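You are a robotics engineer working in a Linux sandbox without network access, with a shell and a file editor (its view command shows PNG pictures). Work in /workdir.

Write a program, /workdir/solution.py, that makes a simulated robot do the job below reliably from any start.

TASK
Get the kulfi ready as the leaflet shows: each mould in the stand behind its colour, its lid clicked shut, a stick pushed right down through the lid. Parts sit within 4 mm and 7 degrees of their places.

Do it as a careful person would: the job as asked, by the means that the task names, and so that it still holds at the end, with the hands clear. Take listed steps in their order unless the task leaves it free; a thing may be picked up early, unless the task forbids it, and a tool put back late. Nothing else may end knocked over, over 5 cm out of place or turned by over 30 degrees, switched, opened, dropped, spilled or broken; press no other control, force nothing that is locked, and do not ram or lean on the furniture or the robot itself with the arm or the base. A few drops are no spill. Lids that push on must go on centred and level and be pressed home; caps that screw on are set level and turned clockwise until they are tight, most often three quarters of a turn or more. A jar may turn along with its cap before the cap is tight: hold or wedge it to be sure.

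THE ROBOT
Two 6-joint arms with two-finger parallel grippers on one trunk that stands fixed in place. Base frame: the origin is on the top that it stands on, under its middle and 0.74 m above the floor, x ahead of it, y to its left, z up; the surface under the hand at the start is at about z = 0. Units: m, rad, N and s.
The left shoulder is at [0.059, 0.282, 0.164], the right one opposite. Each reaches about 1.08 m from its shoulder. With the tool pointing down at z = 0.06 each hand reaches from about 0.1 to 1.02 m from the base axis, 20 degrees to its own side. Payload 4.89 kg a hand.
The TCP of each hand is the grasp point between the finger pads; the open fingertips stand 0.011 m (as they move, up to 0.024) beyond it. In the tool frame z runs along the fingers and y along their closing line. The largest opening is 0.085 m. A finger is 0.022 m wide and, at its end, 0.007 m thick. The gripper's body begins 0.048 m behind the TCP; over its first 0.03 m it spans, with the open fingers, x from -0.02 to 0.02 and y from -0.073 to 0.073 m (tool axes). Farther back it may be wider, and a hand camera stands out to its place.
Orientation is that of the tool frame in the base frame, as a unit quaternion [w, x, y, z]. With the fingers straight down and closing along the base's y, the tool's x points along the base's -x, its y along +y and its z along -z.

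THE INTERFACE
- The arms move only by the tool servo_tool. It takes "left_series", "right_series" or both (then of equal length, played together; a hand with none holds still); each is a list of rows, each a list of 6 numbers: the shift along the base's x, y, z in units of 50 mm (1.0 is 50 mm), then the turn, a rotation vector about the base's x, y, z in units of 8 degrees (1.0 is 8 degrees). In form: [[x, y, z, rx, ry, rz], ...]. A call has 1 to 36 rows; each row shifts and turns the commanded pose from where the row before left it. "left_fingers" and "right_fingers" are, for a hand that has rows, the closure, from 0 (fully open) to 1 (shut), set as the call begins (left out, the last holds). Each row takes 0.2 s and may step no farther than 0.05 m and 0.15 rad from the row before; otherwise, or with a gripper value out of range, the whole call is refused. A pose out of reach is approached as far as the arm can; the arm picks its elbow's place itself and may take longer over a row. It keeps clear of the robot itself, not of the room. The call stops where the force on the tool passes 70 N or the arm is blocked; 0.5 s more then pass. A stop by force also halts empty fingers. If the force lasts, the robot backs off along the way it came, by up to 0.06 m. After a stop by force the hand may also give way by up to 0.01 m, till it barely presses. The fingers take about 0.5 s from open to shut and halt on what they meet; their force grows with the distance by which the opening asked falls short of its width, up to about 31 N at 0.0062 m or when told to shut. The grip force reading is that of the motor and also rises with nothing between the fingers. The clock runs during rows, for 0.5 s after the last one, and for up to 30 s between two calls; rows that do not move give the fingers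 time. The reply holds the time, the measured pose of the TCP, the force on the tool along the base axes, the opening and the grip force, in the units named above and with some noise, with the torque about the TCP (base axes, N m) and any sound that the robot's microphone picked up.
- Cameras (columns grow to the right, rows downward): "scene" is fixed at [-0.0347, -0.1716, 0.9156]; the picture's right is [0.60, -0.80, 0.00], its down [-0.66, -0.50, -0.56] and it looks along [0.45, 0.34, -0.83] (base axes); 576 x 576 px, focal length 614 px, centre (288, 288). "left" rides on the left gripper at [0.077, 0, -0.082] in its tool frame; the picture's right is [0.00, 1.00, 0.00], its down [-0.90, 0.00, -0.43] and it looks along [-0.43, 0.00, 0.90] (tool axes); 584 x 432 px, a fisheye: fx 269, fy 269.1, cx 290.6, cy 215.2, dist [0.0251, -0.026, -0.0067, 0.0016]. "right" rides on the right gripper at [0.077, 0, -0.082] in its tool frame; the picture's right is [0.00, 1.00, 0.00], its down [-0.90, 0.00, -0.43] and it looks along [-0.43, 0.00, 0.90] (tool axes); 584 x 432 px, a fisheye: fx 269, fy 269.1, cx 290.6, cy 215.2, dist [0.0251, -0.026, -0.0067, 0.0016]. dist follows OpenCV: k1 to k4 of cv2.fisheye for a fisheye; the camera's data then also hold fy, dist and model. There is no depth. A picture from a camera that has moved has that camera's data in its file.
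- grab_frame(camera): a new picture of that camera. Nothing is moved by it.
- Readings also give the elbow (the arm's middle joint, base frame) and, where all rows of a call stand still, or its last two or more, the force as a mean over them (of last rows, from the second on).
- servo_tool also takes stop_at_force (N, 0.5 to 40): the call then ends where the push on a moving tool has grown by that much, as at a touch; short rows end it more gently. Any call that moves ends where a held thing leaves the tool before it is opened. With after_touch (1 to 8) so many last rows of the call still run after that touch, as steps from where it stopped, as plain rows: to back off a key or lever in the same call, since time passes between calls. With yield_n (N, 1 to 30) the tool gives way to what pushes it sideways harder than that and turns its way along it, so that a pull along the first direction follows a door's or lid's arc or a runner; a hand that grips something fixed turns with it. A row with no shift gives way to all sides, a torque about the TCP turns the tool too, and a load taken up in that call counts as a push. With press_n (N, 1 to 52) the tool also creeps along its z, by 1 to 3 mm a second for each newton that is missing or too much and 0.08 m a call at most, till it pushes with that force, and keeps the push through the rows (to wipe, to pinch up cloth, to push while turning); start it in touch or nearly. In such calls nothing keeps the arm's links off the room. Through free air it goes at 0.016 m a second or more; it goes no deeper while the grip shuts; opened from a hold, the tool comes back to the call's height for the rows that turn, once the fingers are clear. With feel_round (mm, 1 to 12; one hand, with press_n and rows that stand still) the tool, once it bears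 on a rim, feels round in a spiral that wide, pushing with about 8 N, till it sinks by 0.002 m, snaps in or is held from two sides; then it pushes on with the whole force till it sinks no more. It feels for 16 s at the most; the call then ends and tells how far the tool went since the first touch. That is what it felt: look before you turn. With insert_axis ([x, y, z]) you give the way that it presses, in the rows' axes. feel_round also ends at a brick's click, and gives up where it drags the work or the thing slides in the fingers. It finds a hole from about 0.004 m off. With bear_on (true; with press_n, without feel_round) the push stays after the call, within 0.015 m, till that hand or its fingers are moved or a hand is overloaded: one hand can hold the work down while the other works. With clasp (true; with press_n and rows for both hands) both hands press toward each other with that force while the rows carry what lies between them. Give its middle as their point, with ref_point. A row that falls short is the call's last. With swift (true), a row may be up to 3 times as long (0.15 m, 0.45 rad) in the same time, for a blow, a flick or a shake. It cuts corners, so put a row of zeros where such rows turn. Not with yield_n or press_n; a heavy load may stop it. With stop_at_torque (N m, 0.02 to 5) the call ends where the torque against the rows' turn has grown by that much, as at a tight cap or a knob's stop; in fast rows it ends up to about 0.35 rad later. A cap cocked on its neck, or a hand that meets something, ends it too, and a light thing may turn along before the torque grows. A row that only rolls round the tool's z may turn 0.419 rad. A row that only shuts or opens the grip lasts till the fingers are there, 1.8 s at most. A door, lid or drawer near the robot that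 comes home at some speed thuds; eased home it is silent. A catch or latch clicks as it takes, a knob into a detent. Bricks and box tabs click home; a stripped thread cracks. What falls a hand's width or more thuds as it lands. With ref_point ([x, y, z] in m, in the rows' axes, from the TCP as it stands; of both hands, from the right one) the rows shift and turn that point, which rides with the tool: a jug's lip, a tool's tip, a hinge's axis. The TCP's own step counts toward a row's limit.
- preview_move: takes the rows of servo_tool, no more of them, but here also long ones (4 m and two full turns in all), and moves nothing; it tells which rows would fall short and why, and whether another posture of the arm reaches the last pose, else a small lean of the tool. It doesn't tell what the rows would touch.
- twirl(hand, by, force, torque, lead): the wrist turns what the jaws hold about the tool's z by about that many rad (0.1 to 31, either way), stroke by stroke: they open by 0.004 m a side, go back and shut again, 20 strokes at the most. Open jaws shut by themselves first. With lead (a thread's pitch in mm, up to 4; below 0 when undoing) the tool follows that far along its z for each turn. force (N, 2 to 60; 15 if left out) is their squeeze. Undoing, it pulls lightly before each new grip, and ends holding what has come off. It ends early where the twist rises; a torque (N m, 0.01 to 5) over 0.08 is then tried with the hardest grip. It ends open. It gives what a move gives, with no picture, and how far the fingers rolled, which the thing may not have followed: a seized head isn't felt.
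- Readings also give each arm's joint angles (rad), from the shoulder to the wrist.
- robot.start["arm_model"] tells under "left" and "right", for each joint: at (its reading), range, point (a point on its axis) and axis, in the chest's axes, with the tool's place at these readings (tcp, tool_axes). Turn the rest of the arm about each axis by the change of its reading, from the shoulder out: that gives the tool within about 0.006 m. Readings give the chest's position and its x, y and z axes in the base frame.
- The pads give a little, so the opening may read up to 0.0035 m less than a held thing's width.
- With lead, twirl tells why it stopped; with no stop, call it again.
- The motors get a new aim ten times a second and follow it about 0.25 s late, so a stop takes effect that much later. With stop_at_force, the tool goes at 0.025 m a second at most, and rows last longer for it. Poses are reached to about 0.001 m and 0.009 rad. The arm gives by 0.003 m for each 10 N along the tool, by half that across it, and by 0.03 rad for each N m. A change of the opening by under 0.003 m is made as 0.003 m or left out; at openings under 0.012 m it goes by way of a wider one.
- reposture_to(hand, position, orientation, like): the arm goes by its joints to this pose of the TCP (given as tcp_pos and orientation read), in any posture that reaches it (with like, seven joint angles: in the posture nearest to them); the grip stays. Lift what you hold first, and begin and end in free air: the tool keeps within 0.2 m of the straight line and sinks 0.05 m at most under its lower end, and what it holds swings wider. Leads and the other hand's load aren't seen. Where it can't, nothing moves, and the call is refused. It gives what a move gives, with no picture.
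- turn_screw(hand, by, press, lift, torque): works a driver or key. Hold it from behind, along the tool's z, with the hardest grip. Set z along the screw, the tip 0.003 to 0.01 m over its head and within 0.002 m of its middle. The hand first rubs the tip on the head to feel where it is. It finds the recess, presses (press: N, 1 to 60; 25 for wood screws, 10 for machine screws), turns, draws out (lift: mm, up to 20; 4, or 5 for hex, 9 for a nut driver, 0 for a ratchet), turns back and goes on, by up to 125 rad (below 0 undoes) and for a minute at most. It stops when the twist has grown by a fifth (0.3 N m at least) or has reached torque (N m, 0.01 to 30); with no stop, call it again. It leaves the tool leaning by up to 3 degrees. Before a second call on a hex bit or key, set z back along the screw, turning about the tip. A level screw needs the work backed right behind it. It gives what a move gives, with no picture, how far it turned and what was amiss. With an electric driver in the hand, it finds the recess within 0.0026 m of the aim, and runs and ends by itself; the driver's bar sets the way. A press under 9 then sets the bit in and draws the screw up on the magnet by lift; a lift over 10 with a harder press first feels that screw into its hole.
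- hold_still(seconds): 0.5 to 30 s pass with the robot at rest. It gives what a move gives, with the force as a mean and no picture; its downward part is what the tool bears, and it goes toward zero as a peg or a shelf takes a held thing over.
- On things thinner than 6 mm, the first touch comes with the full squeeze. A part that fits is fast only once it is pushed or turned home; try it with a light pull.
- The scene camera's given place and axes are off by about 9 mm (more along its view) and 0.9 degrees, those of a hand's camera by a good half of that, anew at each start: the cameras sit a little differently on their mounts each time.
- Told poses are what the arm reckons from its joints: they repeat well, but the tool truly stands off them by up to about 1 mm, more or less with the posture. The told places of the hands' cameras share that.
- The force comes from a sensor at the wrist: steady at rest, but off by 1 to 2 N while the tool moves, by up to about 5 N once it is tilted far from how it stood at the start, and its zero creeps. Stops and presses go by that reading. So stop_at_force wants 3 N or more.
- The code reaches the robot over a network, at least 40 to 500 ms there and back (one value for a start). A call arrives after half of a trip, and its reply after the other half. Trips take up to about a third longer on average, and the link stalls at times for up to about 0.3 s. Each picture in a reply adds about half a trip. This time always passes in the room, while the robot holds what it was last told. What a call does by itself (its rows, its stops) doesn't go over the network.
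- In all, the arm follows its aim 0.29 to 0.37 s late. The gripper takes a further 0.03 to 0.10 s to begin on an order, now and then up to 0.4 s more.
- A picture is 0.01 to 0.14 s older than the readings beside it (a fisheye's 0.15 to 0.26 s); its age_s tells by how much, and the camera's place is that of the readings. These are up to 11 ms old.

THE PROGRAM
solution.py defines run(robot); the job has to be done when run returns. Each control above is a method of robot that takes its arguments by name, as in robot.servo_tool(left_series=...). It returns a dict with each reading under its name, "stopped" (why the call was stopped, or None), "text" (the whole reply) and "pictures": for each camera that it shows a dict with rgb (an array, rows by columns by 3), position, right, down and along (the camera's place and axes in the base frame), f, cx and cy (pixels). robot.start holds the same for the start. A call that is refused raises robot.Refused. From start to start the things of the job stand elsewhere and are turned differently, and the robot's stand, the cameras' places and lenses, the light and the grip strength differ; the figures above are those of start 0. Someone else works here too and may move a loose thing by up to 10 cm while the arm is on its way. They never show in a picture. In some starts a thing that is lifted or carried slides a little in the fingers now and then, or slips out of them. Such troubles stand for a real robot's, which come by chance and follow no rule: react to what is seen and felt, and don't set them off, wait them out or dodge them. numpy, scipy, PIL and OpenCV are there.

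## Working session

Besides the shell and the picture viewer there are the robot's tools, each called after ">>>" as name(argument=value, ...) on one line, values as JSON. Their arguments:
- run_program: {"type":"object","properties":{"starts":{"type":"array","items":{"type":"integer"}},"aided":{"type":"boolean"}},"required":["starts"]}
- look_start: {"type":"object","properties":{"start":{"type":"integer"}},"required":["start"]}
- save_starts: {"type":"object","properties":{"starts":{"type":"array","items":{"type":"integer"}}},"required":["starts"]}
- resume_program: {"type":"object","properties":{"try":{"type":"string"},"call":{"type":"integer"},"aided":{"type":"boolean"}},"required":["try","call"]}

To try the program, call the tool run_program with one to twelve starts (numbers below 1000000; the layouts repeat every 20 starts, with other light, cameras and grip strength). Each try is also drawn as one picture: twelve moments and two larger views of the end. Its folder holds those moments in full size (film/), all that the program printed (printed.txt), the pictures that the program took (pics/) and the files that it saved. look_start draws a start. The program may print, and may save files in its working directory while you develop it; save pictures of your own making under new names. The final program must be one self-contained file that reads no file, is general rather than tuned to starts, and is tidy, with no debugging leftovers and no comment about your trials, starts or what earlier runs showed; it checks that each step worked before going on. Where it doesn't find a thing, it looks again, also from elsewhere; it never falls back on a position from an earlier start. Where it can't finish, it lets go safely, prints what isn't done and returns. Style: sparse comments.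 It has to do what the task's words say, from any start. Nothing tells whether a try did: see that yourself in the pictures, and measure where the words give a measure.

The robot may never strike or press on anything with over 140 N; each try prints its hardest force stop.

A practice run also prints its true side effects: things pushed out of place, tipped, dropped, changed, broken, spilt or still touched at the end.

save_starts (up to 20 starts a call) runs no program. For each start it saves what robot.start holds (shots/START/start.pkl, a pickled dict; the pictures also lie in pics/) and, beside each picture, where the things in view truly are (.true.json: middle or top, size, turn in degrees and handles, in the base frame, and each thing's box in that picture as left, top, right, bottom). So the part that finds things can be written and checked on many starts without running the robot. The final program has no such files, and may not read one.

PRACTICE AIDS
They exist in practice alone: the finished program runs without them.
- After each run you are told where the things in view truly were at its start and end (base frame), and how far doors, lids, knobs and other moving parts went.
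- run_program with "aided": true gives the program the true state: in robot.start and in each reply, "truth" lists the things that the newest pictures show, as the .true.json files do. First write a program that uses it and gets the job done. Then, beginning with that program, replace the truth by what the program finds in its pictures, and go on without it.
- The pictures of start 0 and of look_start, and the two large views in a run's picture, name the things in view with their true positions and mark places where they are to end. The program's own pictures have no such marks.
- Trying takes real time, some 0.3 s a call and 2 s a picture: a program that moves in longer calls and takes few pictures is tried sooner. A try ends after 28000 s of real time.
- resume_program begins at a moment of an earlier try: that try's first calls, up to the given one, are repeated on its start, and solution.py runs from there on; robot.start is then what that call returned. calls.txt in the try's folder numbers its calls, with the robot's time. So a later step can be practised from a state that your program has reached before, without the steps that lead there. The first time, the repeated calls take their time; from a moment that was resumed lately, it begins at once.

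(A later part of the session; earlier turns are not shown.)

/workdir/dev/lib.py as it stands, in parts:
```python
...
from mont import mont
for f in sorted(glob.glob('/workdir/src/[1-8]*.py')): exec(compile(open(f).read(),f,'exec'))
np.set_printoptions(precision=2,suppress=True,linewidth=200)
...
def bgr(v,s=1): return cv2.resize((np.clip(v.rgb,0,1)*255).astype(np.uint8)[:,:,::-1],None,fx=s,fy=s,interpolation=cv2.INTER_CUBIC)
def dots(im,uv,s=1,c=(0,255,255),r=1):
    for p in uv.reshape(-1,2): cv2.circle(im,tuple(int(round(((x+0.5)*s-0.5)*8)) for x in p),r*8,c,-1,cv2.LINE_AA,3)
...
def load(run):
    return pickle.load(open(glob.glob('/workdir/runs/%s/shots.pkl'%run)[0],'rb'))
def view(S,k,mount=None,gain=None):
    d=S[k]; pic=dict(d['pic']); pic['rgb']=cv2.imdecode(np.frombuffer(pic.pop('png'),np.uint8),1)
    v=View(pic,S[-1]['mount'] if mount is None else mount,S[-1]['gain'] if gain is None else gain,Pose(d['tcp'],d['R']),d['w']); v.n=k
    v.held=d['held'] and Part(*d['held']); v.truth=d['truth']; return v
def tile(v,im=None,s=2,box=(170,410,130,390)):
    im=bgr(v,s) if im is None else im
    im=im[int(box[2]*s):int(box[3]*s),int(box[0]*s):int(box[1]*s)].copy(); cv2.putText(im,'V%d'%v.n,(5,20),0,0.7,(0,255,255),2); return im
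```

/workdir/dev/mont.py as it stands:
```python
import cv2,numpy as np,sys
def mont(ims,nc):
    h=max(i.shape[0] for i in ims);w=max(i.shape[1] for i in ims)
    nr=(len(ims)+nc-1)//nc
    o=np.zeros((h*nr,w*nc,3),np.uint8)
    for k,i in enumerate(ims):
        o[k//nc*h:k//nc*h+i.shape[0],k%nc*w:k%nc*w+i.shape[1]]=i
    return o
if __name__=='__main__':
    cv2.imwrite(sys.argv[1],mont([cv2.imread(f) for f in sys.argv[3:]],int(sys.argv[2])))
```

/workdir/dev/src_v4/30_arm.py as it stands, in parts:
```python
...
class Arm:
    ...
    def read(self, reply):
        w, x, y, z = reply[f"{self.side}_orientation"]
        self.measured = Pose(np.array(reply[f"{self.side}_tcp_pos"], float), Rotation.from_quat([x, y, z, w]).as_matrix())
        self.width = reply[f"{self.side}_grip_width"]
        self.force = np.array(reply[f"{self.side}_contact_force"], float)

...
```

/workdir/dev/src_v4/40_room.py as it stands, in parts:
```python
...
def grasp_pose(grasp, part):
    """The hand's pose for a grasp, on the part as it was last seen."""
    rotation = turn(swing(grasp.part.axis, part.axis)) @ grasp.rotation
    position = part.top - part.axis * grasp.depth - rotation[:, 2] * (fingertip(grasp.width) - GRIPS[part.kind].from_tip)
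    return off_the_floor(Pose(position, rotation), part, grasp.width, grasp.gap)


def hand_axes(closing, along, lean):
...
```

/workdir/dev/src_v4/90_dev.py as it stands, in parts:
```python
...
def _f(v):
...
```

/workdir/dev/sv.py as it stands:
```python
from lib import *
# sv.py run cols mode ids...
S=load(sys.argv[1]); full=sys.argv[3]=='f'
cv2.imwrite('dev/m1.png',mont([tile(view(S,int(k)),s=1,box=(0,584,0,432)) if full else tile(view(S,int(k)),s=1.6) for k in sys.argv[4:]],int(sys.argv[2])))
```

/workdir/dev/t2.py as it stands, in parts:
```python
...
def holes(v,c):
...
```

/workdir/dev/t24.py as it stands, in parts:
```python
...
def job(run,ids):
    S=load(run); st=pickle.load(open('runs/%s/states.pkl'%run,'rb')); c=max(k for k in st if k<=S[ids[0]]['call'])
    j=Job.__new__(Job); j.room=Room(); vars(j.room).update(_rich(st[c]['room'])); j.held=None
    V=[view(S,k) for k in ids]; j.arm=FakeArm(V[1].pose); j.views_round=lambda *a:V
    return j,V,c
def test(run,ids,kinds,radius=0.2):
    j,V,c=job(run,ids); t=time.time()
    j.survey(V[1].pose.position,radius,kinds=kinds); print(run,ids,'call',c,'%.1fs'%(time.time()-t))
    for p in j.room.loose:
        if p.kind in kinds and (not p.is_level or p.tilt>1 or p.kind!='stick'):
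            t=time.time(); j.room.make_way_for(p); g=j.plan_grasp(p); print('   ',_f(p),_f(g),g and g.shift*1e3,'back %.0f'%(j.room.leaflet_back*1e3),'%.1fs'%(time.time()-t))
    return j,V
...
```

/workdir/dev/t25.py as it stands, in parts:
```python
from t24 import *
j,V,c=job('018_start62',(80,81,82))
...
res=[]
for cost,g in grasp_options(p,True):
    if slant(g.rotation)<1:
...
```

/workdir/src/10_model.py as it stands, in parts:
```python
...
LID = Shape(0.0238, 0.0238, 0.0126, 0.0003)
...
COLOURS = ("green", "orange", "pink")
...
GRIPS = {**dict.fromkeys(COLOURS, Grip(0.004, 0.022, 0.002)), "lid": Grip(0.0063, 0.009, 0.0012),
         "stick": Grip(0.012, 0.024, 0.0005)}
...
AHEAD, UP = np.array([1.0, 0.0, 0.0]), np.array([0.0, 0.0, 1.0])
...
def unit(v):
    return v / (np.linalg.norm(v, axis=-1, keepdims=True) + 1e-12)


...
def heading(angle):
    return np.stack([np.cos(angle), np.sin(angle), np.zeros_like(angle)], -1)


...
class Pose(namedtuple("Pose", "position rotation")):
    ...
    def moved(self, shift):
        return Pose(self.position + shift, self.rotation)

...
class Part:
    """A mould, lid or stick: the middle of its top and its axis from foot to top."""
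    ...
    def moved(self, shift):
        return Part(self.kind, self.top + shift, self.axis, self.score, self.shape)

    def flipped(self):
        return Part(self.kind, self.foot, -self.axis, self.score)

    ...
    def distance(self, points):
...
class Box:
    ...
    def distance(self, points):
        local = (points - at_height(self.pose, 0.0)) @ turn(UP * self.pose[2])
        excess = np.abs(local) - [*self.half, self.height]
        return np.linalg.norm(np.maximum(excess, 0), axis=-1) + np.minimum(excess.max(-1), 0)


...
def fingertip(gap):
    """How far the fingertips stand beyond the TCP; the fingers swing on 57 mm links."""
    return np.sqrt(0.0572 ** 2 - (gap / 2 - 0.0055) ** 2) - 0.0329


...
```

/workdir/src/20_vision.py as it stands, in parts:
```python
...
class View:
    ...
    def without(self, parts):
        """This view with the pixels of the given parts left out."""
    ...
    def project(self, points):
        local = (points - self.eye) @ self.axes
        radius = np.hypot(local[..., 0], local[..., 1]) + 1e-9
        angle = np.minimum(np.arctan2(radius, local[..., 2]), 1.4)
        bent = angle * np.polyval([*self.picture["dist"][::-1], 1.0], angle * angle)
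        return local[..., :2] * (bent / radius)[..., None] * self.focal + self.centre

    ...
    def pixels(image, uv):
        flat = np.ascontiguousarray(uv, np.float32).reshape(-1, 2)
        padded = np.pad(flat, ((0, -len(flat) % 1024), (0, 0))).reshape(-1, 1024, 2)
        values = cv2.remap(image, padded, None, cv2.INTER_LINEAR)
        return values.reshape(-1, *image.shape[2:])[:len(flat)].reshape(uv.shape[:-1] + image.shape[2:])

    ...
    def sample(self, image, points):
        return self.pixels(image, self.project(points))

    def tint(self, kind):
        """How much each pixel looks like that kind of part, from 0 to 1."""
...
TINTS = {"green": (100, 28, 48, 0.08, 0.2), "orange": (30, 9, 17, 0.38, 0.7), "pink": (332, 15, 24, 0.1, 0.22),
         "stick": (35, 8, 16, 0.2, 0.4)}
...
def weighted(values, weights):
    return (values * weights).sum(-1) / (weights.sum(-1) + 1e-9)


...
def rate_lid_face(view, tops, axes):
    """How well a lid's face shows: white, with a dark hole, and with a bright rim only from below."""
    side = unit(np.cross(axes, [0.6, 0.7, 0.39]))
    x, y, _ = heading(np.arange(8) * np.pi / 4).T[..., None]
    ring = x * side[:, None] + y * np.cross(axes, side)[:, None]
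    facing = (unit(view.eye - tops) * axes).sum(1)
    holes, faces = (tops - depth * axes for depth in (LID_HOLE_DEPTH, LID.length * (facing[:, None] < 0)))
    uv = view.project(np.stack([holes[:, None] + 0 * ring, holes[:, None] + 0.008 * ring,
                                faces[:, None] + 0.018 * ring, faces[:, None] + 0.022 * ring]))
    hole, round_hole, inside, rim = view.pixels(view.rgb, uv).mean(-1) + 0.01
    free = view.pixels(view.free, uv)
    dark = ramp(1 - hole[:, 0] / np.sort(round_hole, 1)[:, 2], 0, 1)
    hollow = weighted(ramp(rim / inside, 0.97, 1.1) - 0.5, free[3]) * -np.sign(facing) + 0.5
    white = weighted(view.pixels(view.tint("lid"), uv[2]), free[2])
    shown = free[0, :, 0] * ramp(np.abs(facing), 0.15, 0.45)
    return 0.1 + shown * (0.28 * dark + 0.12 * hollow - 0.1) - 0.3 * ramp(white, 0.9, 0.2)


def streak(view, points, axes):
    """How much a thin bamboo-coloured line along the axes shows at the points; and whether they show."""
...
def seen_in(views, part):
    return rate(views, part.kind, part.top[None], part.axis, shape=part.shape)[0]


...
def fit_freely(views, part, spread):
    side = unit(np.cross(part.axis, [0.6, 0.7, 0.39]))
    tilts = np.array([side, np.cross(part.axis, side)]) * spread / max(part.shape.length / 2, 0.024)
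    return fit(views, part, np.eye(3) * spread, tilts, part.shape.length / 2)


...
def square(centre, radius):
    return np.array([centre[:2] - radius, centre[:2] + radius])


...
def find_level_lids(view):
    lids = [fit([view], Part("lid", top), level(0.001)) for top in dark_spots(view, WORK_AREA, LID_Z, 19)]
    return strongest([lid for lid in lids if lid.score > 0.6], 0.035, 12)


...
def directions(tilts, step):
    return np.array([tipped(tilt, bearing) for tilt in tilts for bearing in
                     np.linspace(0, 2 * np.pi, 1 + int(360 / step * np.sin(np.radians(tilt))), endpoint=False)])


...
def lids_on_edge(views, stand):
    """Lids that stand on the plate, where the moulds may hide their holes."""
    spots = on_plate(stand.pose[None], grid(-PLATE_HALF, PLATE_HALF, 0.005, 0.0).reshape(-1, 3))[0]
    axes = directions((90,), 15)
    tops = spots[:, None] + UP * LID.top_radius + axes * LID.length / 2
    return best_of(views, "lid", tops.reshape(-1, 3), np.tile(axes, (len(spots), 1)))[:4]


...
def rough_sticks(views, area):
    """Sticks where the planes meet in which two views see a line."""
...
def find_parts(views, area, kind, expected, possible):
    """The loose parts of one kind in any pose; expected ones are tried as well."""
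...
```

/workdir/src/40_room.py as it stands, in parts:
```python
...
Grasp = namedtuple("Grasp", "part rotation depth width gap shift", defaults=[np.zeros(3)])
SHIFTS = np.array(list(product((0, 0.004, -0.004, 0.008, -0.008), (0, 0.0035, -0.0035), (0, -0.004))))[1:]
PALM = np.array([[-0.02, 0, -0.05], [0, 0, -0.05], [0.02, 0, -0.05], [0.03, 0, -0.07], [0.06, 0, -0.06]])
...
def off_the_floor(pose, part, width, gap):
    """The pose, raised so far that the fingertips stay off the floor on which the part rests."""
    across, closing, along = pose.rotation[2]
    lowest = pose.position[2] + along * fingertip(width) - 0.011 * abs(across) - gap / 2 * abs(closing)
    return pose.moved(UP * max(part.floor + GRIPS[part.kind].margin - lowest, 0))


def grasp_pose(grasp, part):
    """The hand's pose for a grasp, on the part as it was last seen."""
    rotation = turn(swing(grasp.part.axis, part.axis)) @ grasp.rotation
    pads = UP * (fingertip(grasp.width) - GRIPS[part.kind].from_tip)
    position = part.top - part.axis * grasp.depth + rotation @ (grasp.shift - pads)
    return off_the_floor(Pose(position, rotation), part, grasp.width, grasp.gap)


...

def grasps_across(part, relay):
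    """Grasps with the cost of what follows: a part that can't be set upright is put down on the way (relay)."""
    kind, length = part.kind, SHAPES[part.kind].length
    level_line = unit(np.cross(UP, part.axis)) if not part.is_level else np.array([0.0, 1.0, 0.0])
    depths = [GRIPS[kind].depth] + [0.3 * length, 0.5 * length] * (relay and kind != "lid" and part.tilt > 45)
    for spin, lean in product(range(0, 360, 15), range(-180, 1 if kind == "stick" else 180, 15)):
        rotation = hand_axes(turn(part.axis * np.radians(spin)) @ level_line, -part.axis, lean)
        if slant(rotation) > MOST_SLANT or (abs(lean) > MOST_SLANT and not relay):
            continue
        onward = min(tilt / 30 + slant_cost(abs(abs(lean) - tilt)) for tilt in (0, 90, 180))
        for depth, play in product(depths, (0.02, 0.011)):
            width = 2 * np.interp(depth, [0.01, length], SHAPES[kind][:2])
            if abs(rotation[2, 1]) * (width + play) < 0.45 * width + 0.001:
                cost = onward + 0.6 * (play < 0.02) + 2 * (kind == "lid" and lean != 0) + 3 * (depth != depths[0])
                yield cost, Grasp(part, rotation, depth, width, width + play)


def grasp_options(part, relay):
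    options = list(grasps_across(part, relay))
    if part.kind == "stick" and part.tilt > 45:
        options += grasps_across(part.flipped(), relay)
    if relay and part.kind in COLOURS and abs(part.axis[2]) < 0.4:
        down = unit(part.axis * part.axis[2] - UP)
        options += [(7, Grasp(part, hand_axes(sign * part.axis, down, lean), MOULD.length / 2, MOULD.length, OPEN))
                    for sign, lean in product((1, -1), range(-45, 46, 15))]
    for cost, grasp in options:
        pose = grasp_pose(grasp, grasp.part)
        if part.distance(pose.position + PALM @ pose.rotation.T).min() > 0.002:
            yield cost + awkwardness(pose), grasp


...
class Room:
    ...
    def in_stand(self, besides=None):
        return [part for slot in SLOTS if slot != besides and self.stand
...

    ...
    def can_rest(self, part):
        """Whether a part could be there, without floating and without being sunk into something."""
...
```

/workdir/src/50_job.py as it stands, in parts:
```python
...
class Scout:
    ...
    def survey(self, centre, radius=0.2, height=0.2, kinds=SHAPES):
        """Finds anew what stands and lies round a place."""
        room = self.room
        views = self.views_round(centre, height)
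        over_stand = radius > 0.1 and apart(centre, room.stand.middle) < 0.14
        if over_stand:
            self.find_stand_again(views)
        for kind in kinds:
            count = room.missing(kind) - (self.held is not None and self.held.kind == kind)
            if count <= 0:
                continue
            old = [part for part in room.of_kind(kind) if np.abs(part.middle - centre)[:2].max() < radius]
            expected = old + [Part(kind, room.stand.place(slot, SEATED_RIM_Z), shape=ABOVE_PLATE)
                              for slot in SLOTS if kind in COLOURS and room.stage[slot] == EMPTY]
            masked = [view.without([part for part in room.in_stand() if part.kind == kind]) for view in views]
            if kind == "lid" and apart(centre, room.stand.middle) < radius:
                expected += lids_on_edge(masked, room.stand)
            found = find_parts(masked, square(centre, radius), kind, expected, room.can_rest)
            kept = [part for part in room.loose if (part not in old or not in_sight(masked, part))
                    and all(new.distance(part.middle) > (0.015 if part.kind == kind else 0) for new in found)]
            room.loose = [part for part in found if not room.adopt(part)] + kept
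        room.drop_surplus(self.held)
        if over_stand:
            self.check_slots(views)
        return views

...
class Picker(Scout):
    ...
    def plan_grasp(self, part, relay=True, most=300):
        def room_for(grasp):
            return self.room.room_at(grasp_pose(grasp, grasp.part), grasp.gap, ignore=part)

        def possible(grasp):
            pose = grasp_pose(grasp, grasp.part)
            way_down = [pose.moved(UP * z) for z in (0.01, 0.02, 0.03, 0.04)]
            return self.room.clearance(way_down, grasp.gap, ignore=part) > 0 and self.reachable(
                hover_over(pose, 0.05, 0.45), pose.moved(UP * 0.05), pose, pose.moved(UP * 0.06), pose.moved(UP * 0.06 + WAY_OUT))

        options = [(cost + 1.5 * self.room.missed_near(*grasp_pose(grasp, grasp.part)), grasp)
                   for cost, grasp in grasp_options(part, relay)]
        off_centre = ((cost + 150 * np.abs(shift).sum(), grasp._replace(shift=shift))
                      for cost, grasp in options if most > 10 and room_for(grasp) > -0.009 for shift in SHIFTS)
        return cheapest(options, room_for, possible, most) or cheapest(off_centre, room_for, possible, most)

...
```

```bash
cd /workdir && sed -i 's/^from t24 import \*/from t24 import *\nfrom t24 import _f/' dev/t25.py && python3 dev/t25.py
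```

```text
Stand[345.9 197.6 269.4 s0.65] {('green', 0): 3, ('green', 1): 3, ('orange', 0): 3, ('orange', 1): 3, ('pink', 0): 3, ('pink', 1): 1} [0.32 0.2  0.2 ]
[lid[(296.6 274.8 67.8) t90/144 s0.36], lid[(349.3 128.1 67.8) t90/-158 s0.35], lid[(307.2 274.1 67.8) t90/29 s0.34], lid[(393.2 94.7 67.8) t90/-58 s0.34]]
lid[(356.1 130.7 70.8) t78/-5 s0.38] [np.float64(0.52), np.float64(0.27), np.float64(0.53)] True
lid[(343.8 131.9 68.2) t102/175 s0.38] [np.float64(0.52), np.float64(0.27), np.float64(0.53)] True
lid[(356.1 130.6 70.7) t78/-5 s0.38] [np.float64(0.52), np.float64(0.27), np.float64(0.53)] True
lid[(348.6 131.6 71.2) t81/170 s0.36] [np.float64(0.43), np.float64(0.32), np.float64(0.39)] True
{('green', 0): 3, ('green', 1): 3, ('orange', 0): 3, ('orange', 1): 3, ('pink', 0): 3, ('pink', 1): 1}
0.1 P[(308.3 171.9 66.6) lean-0,0 tw75] [ 4.   3.5 -4. ] 0.06760000000000001
0.1 P[(308.3 171.9 66.5) lean-0,0 tw75] [4.  3.5 0. ] 0.06760000000000001
0.1 P[(308.3 171.9 66.6) lean0,-0 tw-105] [-4.  -3.5 -4. ] 0.06760000000000001
0.1 P[(308.3 171.9 66.5) lean0,-0 tw-105] [-4.  -3.5  0. ] 0.06760000000000001
lid[(361.8 199.2 85.0) L s0.00] 0.7849831539344012 [-18.   -41.8  -19.19]
orange[(290.9 211.7 82.0) L s0.00] 3.408093230644154 [-11.    33.8   -8.52]
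lid[(290.9 211.7 85.0) L s0.00] 0.06480242696456362 [-11.    33.8   -8.52]
pink[(348.8 125.3 82.0) L s0.00] 3.784983153880629 [ 18.   -41.8  -19.19]
lid[(348.8 125.3 85.0) L s0.00] 0.784983153934429 [ 18.   -41.8  -19.19]
Stand[317.5 207.0 260.0 s0.59]
```

View /workdir/dev/m1.png

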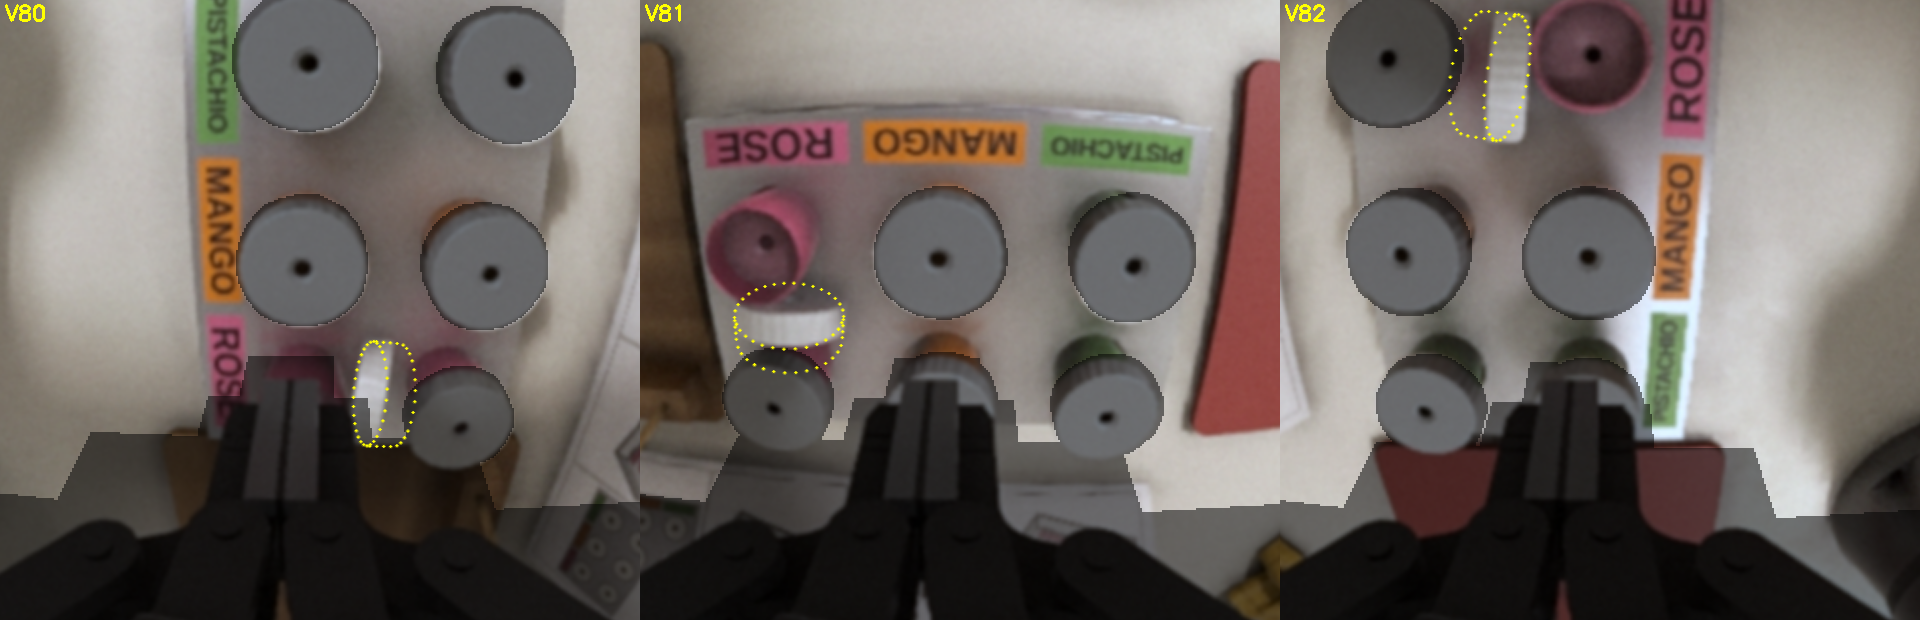

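```bash
cd /workdir && cat > dev/ed.py <<'E'
def sub(f, a, b, n=1):
    s=open(f).read(); assert s.count(a)==n, (f, a, s.count(a)); open(f,'w').write(s.replace(a,b))
M,V,A,R,J=['/workdir/src/'+x for x in ('10_model.py','20_vision.py','30_arm.py','40_room.py','50_job.py')]
E
python3 - <<'E'
exec(open('/workdir/dev/ed.py').read())
sub(V,'''    white = weighted(view.pixels(view.tint("lid"), uv[2]), free[2])
''','''    body = view.project((tops - LID.length / 2 * axes)[:, None] + 0.016 * ring)
    white = weighted(view.pixels(view.tint("lid"), body), view.pixels(view.free, body))
''')
sub(R,'''product((0, 0.004, -0.004, 0.008, -0.008), (0, 0.0035, -0.0035), (0, -0.004))))[1:]''','''product(0.003 * np.arange(-3, 4), (0, 0.0035, -0.0035), (0, -0.005))))''')
sub(R,'''    pads = UP * (fingertip(grasp.width) - GRIPS[part.kind].from_tip)
    position = part.top - part.axis * grasp.depth + rotation @ (grasp.shift - pads)
    return off_the_floor(Pose(position, rotation), part, grasp.width, grasp.gap)
''','''    position = part.top - part.axis * grasp.depth - rotation[:, 2] * (fingertip(grasp.width) - GRIPS[part.kind].from_tip)
    pose = off_the_floor(Pose(position, rotation), part, grasp.width, grasp.gap)
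    return off_the_floor(pose.moved(rotation @ grasp.shift), part, grasp.width, grasp.gap) if grasp.shift.any() else pose
''')
sub(R,'''def grasps_across(part, relay):''','''def grasps_across(part, relay, bearing):''')
sub(R,'''    level_line = unit(np.cross(UP, part.axis)) if not part.is_level else np.array([0.0, 1.0, 0.0])
''','''    level_line = unit(np.cross(UP if abs(part.axis[2]) < 0.95 else heading(bearing), part.axis))
''')
sub(R,'''def grasp_options(part, relay):
    options = list(grasps_across(part, relay))
    if part.kind == "stick" and part.tilt > 45:
        options += grasps_across(part.flipped(), relay)''','''def grasp_options(part, relay, bearing):
    """Grasps with their costs; on an upright part, some are in line with the bearing."""
    options = list(grasps_across(part, relay, bearing))
    if part.kind == "stick" and part.tilt > 45:
        options += grasps_across(part.flipped(), relay, bearing)''')
sub(J,'''grasp_options(part, relay)]''','''grasp_options(part, relay, self.room.stand.pose[2])]''')
E
sed -i 's/grasp_options(p,True)/grasp_options(p,True,j.room.stand.pose[2])/' dev/t25.py; python3 dev/t25.py; python3 dev/t24.py; cat dev/f6.py dev/f7.py
```

```text
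Stand[345.9 197.6 269.4 s0.65] {('green', 0): 3, ('green', 1): 3, ('orange', 0): 3, ('orange', 1): 3, ('pink', 0): 3, ('pink', 1): 1} [0.32 0.2  0.2 ]
[lid[(349.3 132.8 67.8) t90/158 s0.35], lid[(299.4 295.4 67.8) t90/-115 s0.34], lid[(351.5 135.6 67.8) t90/0 s0.34]]
lid[(356.2 130.6 70.3) t78/-5 s0.47] [np.float64(0.52), np.float64(0.42), np.float64(0.53)] True
lid[(344.0 131.7 67.6) t102/175 s0.47] [np.float64(0.52), np.float64(0.42), np.float64(0.53)] True
lid[(356.2 130.6 70.4) t78/-5 s0.47] [np.float64(0.52), np.float64(0.42), np.float64(0.53)] True
lid[(343.9 131.7 67.8) t102/175 s0.47] [np.float64(0.52), np.float64(0.42), np.float64(0.53)] True
{('green', 0): 3, ('green', 1): 3, ('orange', 0): 3, ('orange', 1): 3, ('pink', 0): 3, ('pink', 1): 1}
3.3 P[(308.2 169.6 71.5) lean-0,0 tw80] [ 6.   3.5 -5. ] 0.0586
3.3 P[(308.2 169.6 71.5) lean0,-0 tw-100] [-6.  -3.5 -5. ] 0.0586
2.8 P[(311.7 169.0 71.5) lean-0,0 tw80] [ 6.  0. -5.] 0.0586
2.8 P[(311.7 169.0 71.5) lean0,-0 tw-100] [-6.  0. -5.] 0.0586
lid[(361.8 199.2 85.0) L s0.00] 3.3801745159733816 [-18.   -37.3  -16.89]
lid[(290.9 211.7 85.0) L s0.00] 3.3801745159733816 [-18.    27.3  -16.89]
lid[(348.8 125.3 85.0) L s0.00] 3.380174516086472 [ 18.   -37.3  -16.89]
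Stand[317.5 207.0 260.0 s0.59]
018_start67 (82, 83, 84) call 450 10.4s
    lid[(502.3 97.7 10.4) t158/-16 s0.64] G[P[(501.7 99.5 28.3) lean-5,8 tw-2] lean150 d6 gap68] [0. 0. 0.] back 59 0.2s
018_start67 (85, 86, 87) call 459 7.4s
    lid[(502.3 97.9 11.3) t157/-12 s0.65] G[P[(501.4 99.8 29.3) lean-6,7 tw1] lean150 d6 gap68] [0. 0. 0.] back 58 0.2s
018_start60 (60, 61, 62) call 366 9.0s
    lid[(259.9 -140.6 22.0) L s0.72] G[P[(259.9 -140.6 31.9) lean0,-0 tw5] lean0 d6 gap68] [0. 0. 0.] back 0 0.2s
    lid[(311.2 174.0 44.0) t180/0 s0.52] G[P[(310.7 171.1 71.5) lean-0,0 tw80] lean180 d6 gap68] [ 3.  0. -5.] back 0 7.6s
018_start60 (69, 70, 71) call 406 10.0s
    lid[(312.4 174.8 44.0) t180/0 s0.52] G[P[(311.9 171.8 71.5) lean-0,0 tw79] lean180 d6 gap68] [ 3.  0. -5.] back 0 9.4s
018_start62 (80, 81, 82) call 459 5.3s
from lib import *
L=[]
for r in sorted(glob.glob('runs/01[03]_*')+glob.glob('runs/009_*')):
    S=load(r[5:])
    for k,d in enumerate(S):
        if d['held'] and d['held'][0]=='lid' and not S[k-1]['held'] and d['w']>0.01:
            v=view(S,k); p=v.held.carried(v.pose); x,y,z=v.pose.rotation.T
            p=Part('plain',p.top,p.axis,shape=LID)
            a=fit([v],p,[x*0.0002,z*0.0002]); a=max(a.score if np.linalg.norm(a.top-p.top)<0.0008 else 0,rate([v],p.kind,p.top[None],p.axis,shape=LID)[0])
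            s0=rate([v],p.kind,p.top[None],p.axis,shape=LID)[0]
            q=fit([v],p,[x*0.002,z*0.002],[y*0.06,x*0.04],0.006)
            px=np.abs(v.project(q.surface())-v.project(p.surface())).mean()
            L.append((r[5:],k,s0,a,q.score,q.score-s0,q.score/s0,px))
A=np.array([l[2:] for l in L]); print(len(L)); print(np.percentile(A,[0,5,50,95,100],axis=0))
for l in sorted(L,key=lambda l:-l[5])[:8]: print(l[:2],np.array(l[2:]))
from lib import *
for run in sys.argv[1:]:
  for r in sorted(glob.glob('runs/'+run)):
    if not glob.glob(r+'/shots.pkl'): continue
    S=load(r[5:])
    for k,d in enumerate(S):
        if d['held'] and d['held'][0] in COLOURS and d['truth'] and not S[k-1]['held']:
            v=view(S,k); p=v.held.carried(v.pose)
            T=[t for t in d['truth'] if t['name']==p.kind+' mould']
            t=min(T,key=lambda t:np.linalg.norm(t['centre']-p.middle))
            x,y,z=v.pose.rotation.T
            fits=[fit([v],p.moved(-UP*s),[x*0.002,z*0.002],[y*0.07,x*0.04],0.006) for s in (0,0.01,0.02)]
            b=max(fits,key=lambda f:f.score); s0=seen_in([v],p)
            shift=np.abs(v.project(b.surface())-v.project(p.surface())).mean()
            if shift>1.5 or np.linalg.norm(t['centre']-p.middle)>0.0025:
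                print(r[5:],k,p.kind,'slant%.0f'%slant(v.pose.rotation),'s0 %.2f'%s0,['%.2f'%f.score for f in fits],'px%.1f'%shift,'nom',(t['centre']-p.middle)*1e3,'fit',(t['centre']-b.middle)*1e3,'tilt',t['tilt'],'%.0f'%b.tilt)
```

```bash
cd /workdir && python3 - <<'E'
exec(open('/workdir/dev/ed.py').read())
sub(V,'''directions((90,), 15)''','''directions((80,), 15)''')
sub(V,'''Lids that stand on the plate, where the moulds may hide their holes.''','''Lids that stand or lean on the plate, where the moulds may hide their holes.''')
E
cat > dev/t25.py <<'E'
from t24 import *
from t24 import _f
test('018_start62',(80,81,82),['lid'])
test('018_start65',(52,53,54),list(COLOURS))
test('018_start65',(55,56,57),list(COLOURS))
test('018_start65',(39,40,41),list(COLOURS))
for p in sorted(glob.glob('runs/01[0568]*/shots.pkl')):
    S=load(p.split('/')[1]); print(p.split('/')[1],[' '.join('%.2f'%l.score for l in find_level_lids(view(S,k))) for k in (0,1)])
E
python3 dev/t25.py; sed -n 1494,1530p runs/018_start60/log.txt | grep "LOOK\|find_parts\|survey" | cut -c1-150;  sed -n 1345,1360p runs/018_start60/log.txt | grep "LOOK\|find_parts\|survey" | cut -c1-150
```

```text
018_start62 (80, 81, 82) call 459 4.7s
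    lid[(356.2 130.6 70.3) t78/-5 s0.47] G[P[(356.6 128.3 79.0) lean14,32 tw3] lean45 d6 gap68] [0. 0. 0.] back 0 0.1s
018_start65 (52, 53, 54) call 399 5.9s
    orange[(343.3 423.7 138.9) t1/-27 s0.72] G[P[(343.2 423.8 135.0) lean1,1 tw0] lean0 d4 gap62] [0. 0. 0.] back 0 0.2s
018_start65 (55, 56, 57) call 408 3.8s
    orange[(342.8 423.6 139.2) t1/103 s0.70] G[P[(342.8 423.6 135.4) lean-1,-0 tw0] lean0 d4 gap62] [0. 0. 0.] back 0 0.2s
018_start65 (39, 40, 41) call 354 4.2s
    orange[(342.9 423.8 139.3) t1/79 s0.69] G[P[(342.9 423.7 135.5) lean-1,0 tw0] lean0 d4 gap62] [0. 0. 0.] back 0 0.2s
010_start21 ['0.82 0.82 0.81 0.80 0.79 0.75', '0.87 0.86 0.85 0.85 0.84 0.82']
010_start23 ['0.83 0.82 0.81 0.80 0.77 0.75', '0.86 0.86 0.85 0.85 0.84 0.83']
010_start24 ['0.78 0.78 0.76 0.75 0.73 0.71', '0.85 0.84 0.84 0.82 0.82 0.82']
010_start26 ['0.79 0.78 0.77 0.76 0.74 0.74', '0.85 0.84 0.83 0.82 0.81 0.81']
010_start28 ['0.79 0.79 0.78 0.77 0.73 0.71', '0.85 0.85 0.85 0.84 0.83 0.81']
010_start32 ['0.82 0.81 0.80 0.80 0.76 0.74', '0.86 0.85 0.85 0.83 0.82 0.81']
010_start33 ['0.71 0.71 0.69 0.69 0.63', '0.84 0.82 0.82 0.80 0.77 0.77']
010_start34 ['0.82 0.80 0.80 0.77 0.74 0.72', '0.86 0.85 0.85 0.84 0.83 0.82']
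010_start37 ['0.81 0.77 0.76 0.76 0.72 0.71', '0.87 0.86 0.86 0.86 0.84 0.84']
010_start39 ['0.83 0.82 0.78 0.76 0.71 0.71', '0.86 0.86 0.86 0.84 0.84 0.82']
015_start1 ['0.76 0.73 0.72 0.70 0.69 0.68', '0.82 0.82 0.81 0.79 0.79 0.79']
015_start3 ['0.81 0.80 0.77 0.77 0.72 0.71', '0.86 0.86 0.84 0.84 0.82 0.82']
016_start10 ['0.80 0.80 0.79 0.77 0.74 0.74', '0.85 0.85 0.85 0.83 0.83 0.82']
016_start21 ['0.83 0.81 0.81 0.81 0.78 0.74', '0.87 0.85 0.85 0.85 0.84 0.83']
016_start23 ['0.84 0.82 0.81 0.80 0.77 0.77', '0.86 0.86 0.85 0.84 0.83 0.83']
016_start32 ['0.82 0.81 0.80 0.80 0.78 0.75', '0.86 0.85 0.85 0.82 0.82 0.81']
016_start34 ['0.81 0.80 0.80 0.78 0.74 0.73', '0.85 0.85 0.85 0.83 0.83 0.82']
016_start7 ['0.80 0.78 0.77 0.75 0.74 0.72', '0.86 0.86 0.85 0.85 0.85 0.82']
018_start60 ['0.75 0.73 0.72 0.72 0.68 0.67', '0.81 0.81 0.80 0.78 0.77 0.76']
018_start62 ['0.78 0.77 0.75 0.73 0.71 0.68', '0.84 0.84 0.83 0.82 0.81 0.80']
018_start65 ['0.82 0.79 0.78 0.76 0.70 0.70', '0.87 0.85 0.85 0.85 0.84 0.81']
018_start67 ['0.76 0.74 0.71 0.71 0.67 0.64', '0.85 0.85 0.84 0.83 0.82 0.81']
>> survey [(311.6 262.4 97.6), 0.09, 0.153, [stick]] call 961
    LOOK V219 P[(312.1 262.6 202.6) lean-0,-0 tw-90] held None bamboo stick [0.304, 0.287, 0.083] t1 z[0.028, 0.138] | mould lid [0.304, 0.286, 0.079]
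    LOOK V220 P[(312.1 262.6 203.0) lean-0,0 tw-0] held None bamboo stick [0.304, 0.287, 0.083] t1 z[0.028, 0.138] | mould lid [0.304, 0.286, 0.079] t
    LOOK V221 P[(312.1 262.6 202.7) lean0,-0 tw90] held None bamboo stick [0.304, 0.287, 0.083] t1 z[0.028, 0.138] | mould lid [0.304, 0.286, 0.079] t
    find_parts  -> [] 0.8s
    survey  -> [V219, V220, V221] 1.0s
>> survey [(312.1 262.6 202.7)] call 971
    LOOK V222 P[(312.3 262.6 200.4) lean0,-0 tw90] held None bamboo stick [0.304, 0.287, 0.083] t1 z[0.028, 0.138] | mould lid [0.304, 0.286, 0.079] t
    LOOK V223 P[(312.3 262.6 200.2) lean-0,0 tw-0] held None bamboo stick [0.304, 0.287, 0.083] t1 z[0.028, 0.138] | mould lid [0.304, 0.286, 0.079] t
    LOOK V224 P[(312.3 262.4 200.0) lean-0,-0 tw-90] held None bamboo stick [0.304, 0.287, 0.083] t1 z[0.028, 0.138] | mould lid [0.304, 0.286, 0.079]
    find_parts  -> [] 2.6s
    find_parts  -> [] 3.5s
    survey  -> [V222, V223, V224] 6.7s
>> survey [(303.5 285.2 248.3)] call 850
    LOOK V195 P[(303.9 286.2 200.2) lean-0,0 tw90] held None bamboo stick [0.311, 0.262, 0.099] t9 z[0.044, 0.153] | mould lid [0.304, 0.286, 0.079] t
    LOOK V196 P[(303.8 285.5 199.8) lean-0,0 tw-0] held None bamboo stick [0.311, 0.262, 0.099] t9 z[0.044, 0.153] | mould lid [0.304, 0.286, 0.079] t
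    LOOK V197 P[(303.8 285.3 200.1) lean-0,-0 tw-90] held None bamboo stick [0.311, 0.262, 0.099] t9 z[0.044, 0.153] | mould lid [0.304, 0.286, 0.079]
    find_parts  -> [] 5.7s
    find_parts  -> [stick[(308.9 271.7 151.8) t10/107 s0.59]] 3.5s
```

```bash
cd /workdir && python3 dev/sv.py 018_start60 3 c 219 220 221 222 223 224 && python3 -c "
import sys; sys.path.insert(0,'dev')
from lib import *
S=load('018_start60'); print([t for t in view(S,223).truth if 'stick' in t['name'] and t['tilt']>30])"
```

```text
[{'name': 'bamboo stick', 'centre': [0.282, 0.245, 0.047], 'size': [0.005, 0.005, 0.11], 'yaw': -125.0, 'tilt': 90, 'foot_top_z': [0.043, 0.05]}, {'name': 'bamboo stick', 'centre': [0.362, -0.124, 0.012], 'size': [0.005, 0.005, 0.11], 'yaw': -48.0, 'tilt': 90, 'foot_top_z': [0.008, 0.015]}]
```

View /workdir/dev/m1.png

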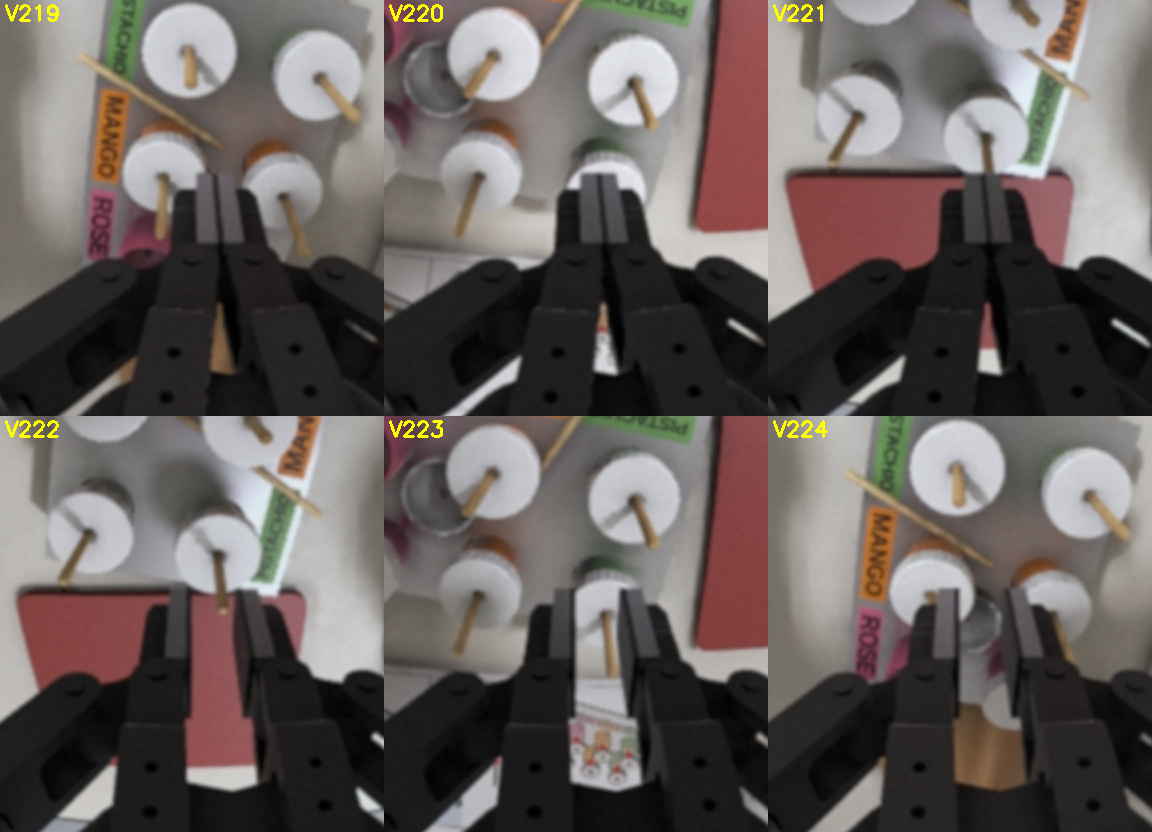

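```bash
cd /workdir && python3 - <<'E'
exec(open('/workdir/dev/ed.py').read())
sub(J,'''for part in room.in_stand() if part.kind == kind]) for view in views]''','''for part in room.in_stand() if part.kind in (kind, "lid")]) for view in views]''')
E
cat > dev/t25.py <<'E'
from t24 import *
from t24 import _f
test('018_start60',(219,220,221),['stick'],0.09)
j,V=test('018_start60',(222,223,224),['stick'])
M=[v.without([p for p in j.room.in_stand() if p.kind in('lid','stick')]) for v in V]
for yaw in (55,-35,35,-55):
    ax=heading(np.radians(yaw)); p=fit_freely(M,Part('stick',np.array([.282,.245,.0465])+ax*.055,ax),0.001); print(_f(p),[round(seen_in([v],p),2) for v in M],j.room.can_rest(p))
print(_f(rough_sticks(M,square(V[1].pose.position,0.2))))
test('018_start60',(195,196,197),['stick'])
E
python3 dev/t25.py
```

```text
018_start60 (219, 220, 221) call 961 0.9s
    stick[(401.8 -88.4 16.1) t87/42 s0.60] G[P[(329.5 -154.5 32.3) lean32,-36 tw-138] lean45 d12 gap25] [0. 0. 0.] back 0 0.1s
018_start60 (222, 223, 224) call 971 3.9s
    stick[(401.8 -88.4 16.1) t87/42 s0.60] G[P[(329.5 -154.5 32.3) lean32,-36 tw-138] lean45 d12 gap25] [0. 0. 0.] back 0 0.1s
stick[(311.3 293.1 46.8) t90/56 s0.09] [np.float64(0.0), np.float64(0.12), np.float64(0.14)] True
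stick[(326.7 214.1 48.0) t89/-35 s0.25] [np.float64(0.17), np.float64(0.3), np.float64(0.38)] True
stick[(329.5 274.3 46.4) t89/35 s0.07] [np.float64(0.05), np.float64(0.12), np.float64(0.08)] True
stick[(316.6 202.9 49.4) t89/-51 s0.05] [np.float64(0.0), np.float64(0.12), np.float64(0.1)] True
[stick[(272.1 244.0 134.4) t9/-64 s0.20]]
018_start60 (195, 196, 197) call 850 5.0s
    stick[(425.3 -74.7 111.2) t3/103 s0.65] G[P[(425.4 -75.4 99.4) lean-3,-1 tw5] lean0 d12 gap25] [0. 0. 0.] back 0 0.1s
    stick[(422.7 -10.2 120.1) t4/-131 s0.64] G[P[(423.3 -9.5 108.4) lean3,-3 tw5] lean0 d12 gap25] [0. 0. 0.] back 0 0.1s
    stick[(308.7 270.5 145.5) t10/112 s0.58] G[P[(309.5 268.6 133.9) lean-9,-4 tw-26] lean0 d12 gap25] [0. 0. 0.] back 0 0.1s
```

```bash
cd /workdir && cat > dev/t25.py <<'E'
from t24 import *
from t24 import _f
j,V,c=job('018_start60',(222,223,224))
M=[v.without([p for p in j.room.in_stand() if p.kind in('lid','stick')]) for v in V]
ax=heading(np.radians(-35)); p=fit_freely(M,Part('stick',np.array([.282,.245,.0465])+ax*.055,ax),0.001)
pts=p.top-np.linspace(0.003,0.107,14)[:,None]*p.axis
for v in M:
    hsv=cv2.cvtColor(cv2.GaussianBlur(v.rgb,(0,0),0.7),cv2.COLOR_RGB2HSV)
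    line,free=streak(v,pts,p.axis)
    print(v.sample(hsv,pts).T); print('tint',v.sample(v.tint('stick'),pts)); print('line',line); print('free',free)
ims=[]
for v in M:
    im=bgr(v,3); dots(im,v.project(pts),3); ims.append(tile(v,im,3,(200,400,60,260)))
cv2.imwrite('dev/m1.png',mont(ims,3))
E
python3 dev/t25.py
```

```text
[[ 32.26  33.23 275.69 235.6  224.95 231.18 224.24  30.32  32.89  36.44  38.02  37.44  36.61  37.47]
 [  0.32   0.34   0.01   0.03   0.04   0.04   0.04   0.23   0.24   0.25   0.24   0.24   0.24   0.24]
 [  0.35   0.4    0.71   0.77   0.79   0.79   0.8    0.53   0.6    0.61   0.64   0.63   0.7    0.7 ]]
tint [0.62 0.68 0.   0.   0.   0.   0.   0.14 0.22 0.23 0.21 0.18 0.22 0.19]
line [0.43 0.52 0.   0.   0.   0.   0.   0.13 0.19 0.   0.   0.   0.15 0.12]
free [1. 1. 0. 0. 0. 0. 0. 1. 1. 1. 1. 1. 1. 1.]
[[250.1  224.03 228.07 223.96  12.49  31.66  32.93  33.32  35.88  37.65  38.51  39.62  38.7   38.31]
 [  0.02   0.03   0.03   0.03   0.05   0.39   0.36   0.36   0.34   0.33   0.32   0.3    0.29   0.25]
 [  0.76   0.79   0.79   0.8    0.65   0.48   0.55   0.57   0.64   0.6    0.66   0.68   0.71   0.71]]
tint [0.   0.   0.   0.   0.   0.94 0.82 0.78 0.72 0.65 0.61 0.5  0.45 0.24]
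line [0.   0.   0.   0.   0.   0.64 0.62 0.59 0.57 0.   0.   0.   0.3  0.13]
free [0. 0. 0. 0. 0. 1. 1. 1. 1. 1. 1. 1. 1. 1.]
[[31.91 33.22 33.49 32.23 31.27 33.18 33.78 33.52 36.23 41.   39.8  43.1  39.35 39.64]
 [ 0.36  0.36  0.36  0.37  0.38  0.36  0.35  0.33  0.32  0.32  0.31  0.3   0.26  0.23]
 [ 0.45  0.49  0.5   0.44  0.47  0.56  0.52  0.56  0.63  0.64  0.67  0.69  0.72  0.77]]
tint [0.78 0.8  0.8  0.85 0.92 0.78 0.74 0.66 0.6  0.58 0.56 0.45 0.31 0.15]
line [0.5  0.62 0.59 0.53 0.63 0.64 0.56 0.51 0.46 0.   0.   0.   0.17 0.08]
free [1. 1. 1. 1. 1. 1. 1. 1. 1. 1. 1. 1. 1. 1.]
```

```bash
cd /workdir && cat > dev/t26.py <<'E'
from t24 import *
from t24 import _f
import t24
lo,hi=map(float,sys.argv[1:3]); TINTS['stick']=(35,8,16,lo,hi)
for run in ('018_start60','018_start62','018_start65','018_start67'):
    S=load(run)
    trip=[i for i in range(7,len(S)-2) if all(np.linalg.norm(S[i]['tcp']-S[i+j]['tcp'])<0.06 for j in (1,2)) and S[i]['tcp'][2]>0.11 and abs(S[i]['R'][0,0]-S[i+1]['R'][0,0])>0.5 and abs(S[i+2]['R'][0,0]-S[i+1]['R'][0,0])>0.5 and S[i+2]['call']-S[i]['call']<12 and abs(S[i]['R'][0,1]-S[i+2]['R'][0,1])>1.5]
    done=[]
    for i in trip:
        key=(tuple(np.round(S[i+1]['tcp'][:2]*12)),sum(S[i]['stage'].values())//3)
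        if key in done: continue
        done.append(key)
        j,V,c=job(run,(i,i+1,i+2)); r=j.room
        M=[v.without([p for p in r.in_stand() if p.kind in ('lid','stick')]) for v in V]
        found=find_parts(M,square(V[1].pose.position,0.2),'stick',[],r.can_rest)
        T=[np.array(t['centre']) for d in S[max(i-8,0):i+11] for t in d['truth'] or [] if 'stick' in t['name']]
        out=[]
        for p in found:
            ok=any(np.linalg.norm(t-p.middle)<0.025 for t in T) or (p.tilt<10 and r.holder.distance(p.foot)<0.01)
            if not ok or p.tilt>20: out.append(('ok ' if ok else 'GHOST ')+_f(p)[5:])
        if out: print(run[-2:],i,'; '.join(out),flush=True)
E
(python3 dev/t26.py 0.2 0.4 > dev/o1.txt & python3 dev/t26.py 0.14 0.3 > dev/o2.txt; wait); cat dev/o1.txt; echo; cat dev/o2.txt
```

```text
60 210 ok [(401.8 -88.4 16.0) t87/42 s0.60]
60 225 ok [(321.6 -161.7 14.6) t89/-137 s0.69]
60 244 ok [(320.1 -161.3 12.0) t93/-138 s0.57]
60 247 ok [(321.7 -159.7 13.2) t90/-138 s0.68]; GHOST [(425.3 -187.2 84.9) t47/-112 s0.33]
60 252 ok [(407.6 -90.9 14.7) t89/43 s0.57]
62 69 GHOST [(288.7 -108.4 127.7) t36/48 s0.54]
62 92 GHOST [(440.5 -12.2 10.2) t96/92 s0.37]
62 107 GHOST [(422.3 -177.2 7.0) t90/0 s0.50]; GHOST [(350.2 -177.7 6.7) t91/0 s0.49]
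62 119 GHOST [(640.8 565.1 108.2) t49/34 s0.36]
62 179 ok [(218.2 320.8 2.4) t88/-66 s0.48]
62 205 ok [(180.5 351.3 -3.4) t92/103 s0.52]; GHOST [(275.1 227.4 43.7) t91/89 s0.39]
65 45 GHOST [(177.1 -13.4 13.5) t92/91 s0.34]
67 62 GHOST [(300.6 -216.7 123.3) t39/38 s0.47]
67 151 ok [(327.2 35.4 67.4) t54/82 s0.56]
67 159 ok [(246.3 -82.7 14.2) t89/179 s0.80]
67 164 ok [(246.9 -89.7 12.1) t90/179 s0.69]
67 182 ok [(355.2 -90.6 14.4) t88/-0 s0.63]; ok [(493.6 6.6 2.5) t89/98 s0.53]
67 185 ok [(245.5 -89.4 13.3) t90/180 s0.80]
67 199 ok [(509.8 -100.1 0.1) t96/-80 s0.63]
67 238 ok [(494.4 8.0 0.9) t89/98 s0.49]

60 210 ok [(320.9 -162.2 10.2) t94/-138 s0.65]
60 219 GHOST [(357.8 191.4 45.6) t90/-36 s0.48]
60 225 ok [(321.3 -161.5 15.4) t89/-137 s0.80]
60 244 ok [(322.8 -158.9 12.9) t91/-137 s0.69]
60 247 ok [(403.0 -84.7 14.0) t90/42 s0.79]; GHOST [(425.0 -188.0 85.7) t48/-111 s0.33]
60 252 ok [(407.4 -90.8 15.0) t89/43 s0.60]
62 69 GHOST [(288.5 -108.3 126.9) t37/48 s0.56]
62 92 GHOST [(440.5 -12.2 10.2) t96/92 s0.37]
62 107 GHOST [(411.7 -159.6 143.3) t18/-151 s0.78]; GHOST [(342.7 -176.9 6.3) t92/2 s0.54]; GHOST [(422.3 -177.3 7.0) t90/0 s0.51]
62 119 GHOST [(640.8 565.1 108.2) t49/34 s0.36]
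62 179 ok [(174.4 420.8 -0.9) t92/114 s0.76]
62 205 ok [(180.1 350.3 0.2) t89/104 s0.59]; GHOST [(275.1 227.4 43.6) t91/89 s0.39]
65 45 GHOST [(176.9 -207.7 10.0) t96/-92 s0.36]
67 62 GHOST [(300.6 -216.7 123.2) t39/38 s0.50]
67 151 ok [(327.4 35.4 67.3) t54/82 s0.56]
67 159 ok [(246.4 -82.3 14.9) t89/179 s0.80]
67 164 ok [(246.9 -89.7 12.1) t90/179 s0.69]
67 182 ok [(355.2 -90.6 14.3) t88/-0 s0.63]; ok [(493.5 6.6 2.5) t89/98 s0.53]
67 185 ok [(244.5 -88.8 14.0) t90/179 s0.81]
67 199 ok [(509.9 -100.3 0.9) t95/-80 s0.64]
67 238 ok [(492.5 9.2 1.6) t92/99 s0.50]
```

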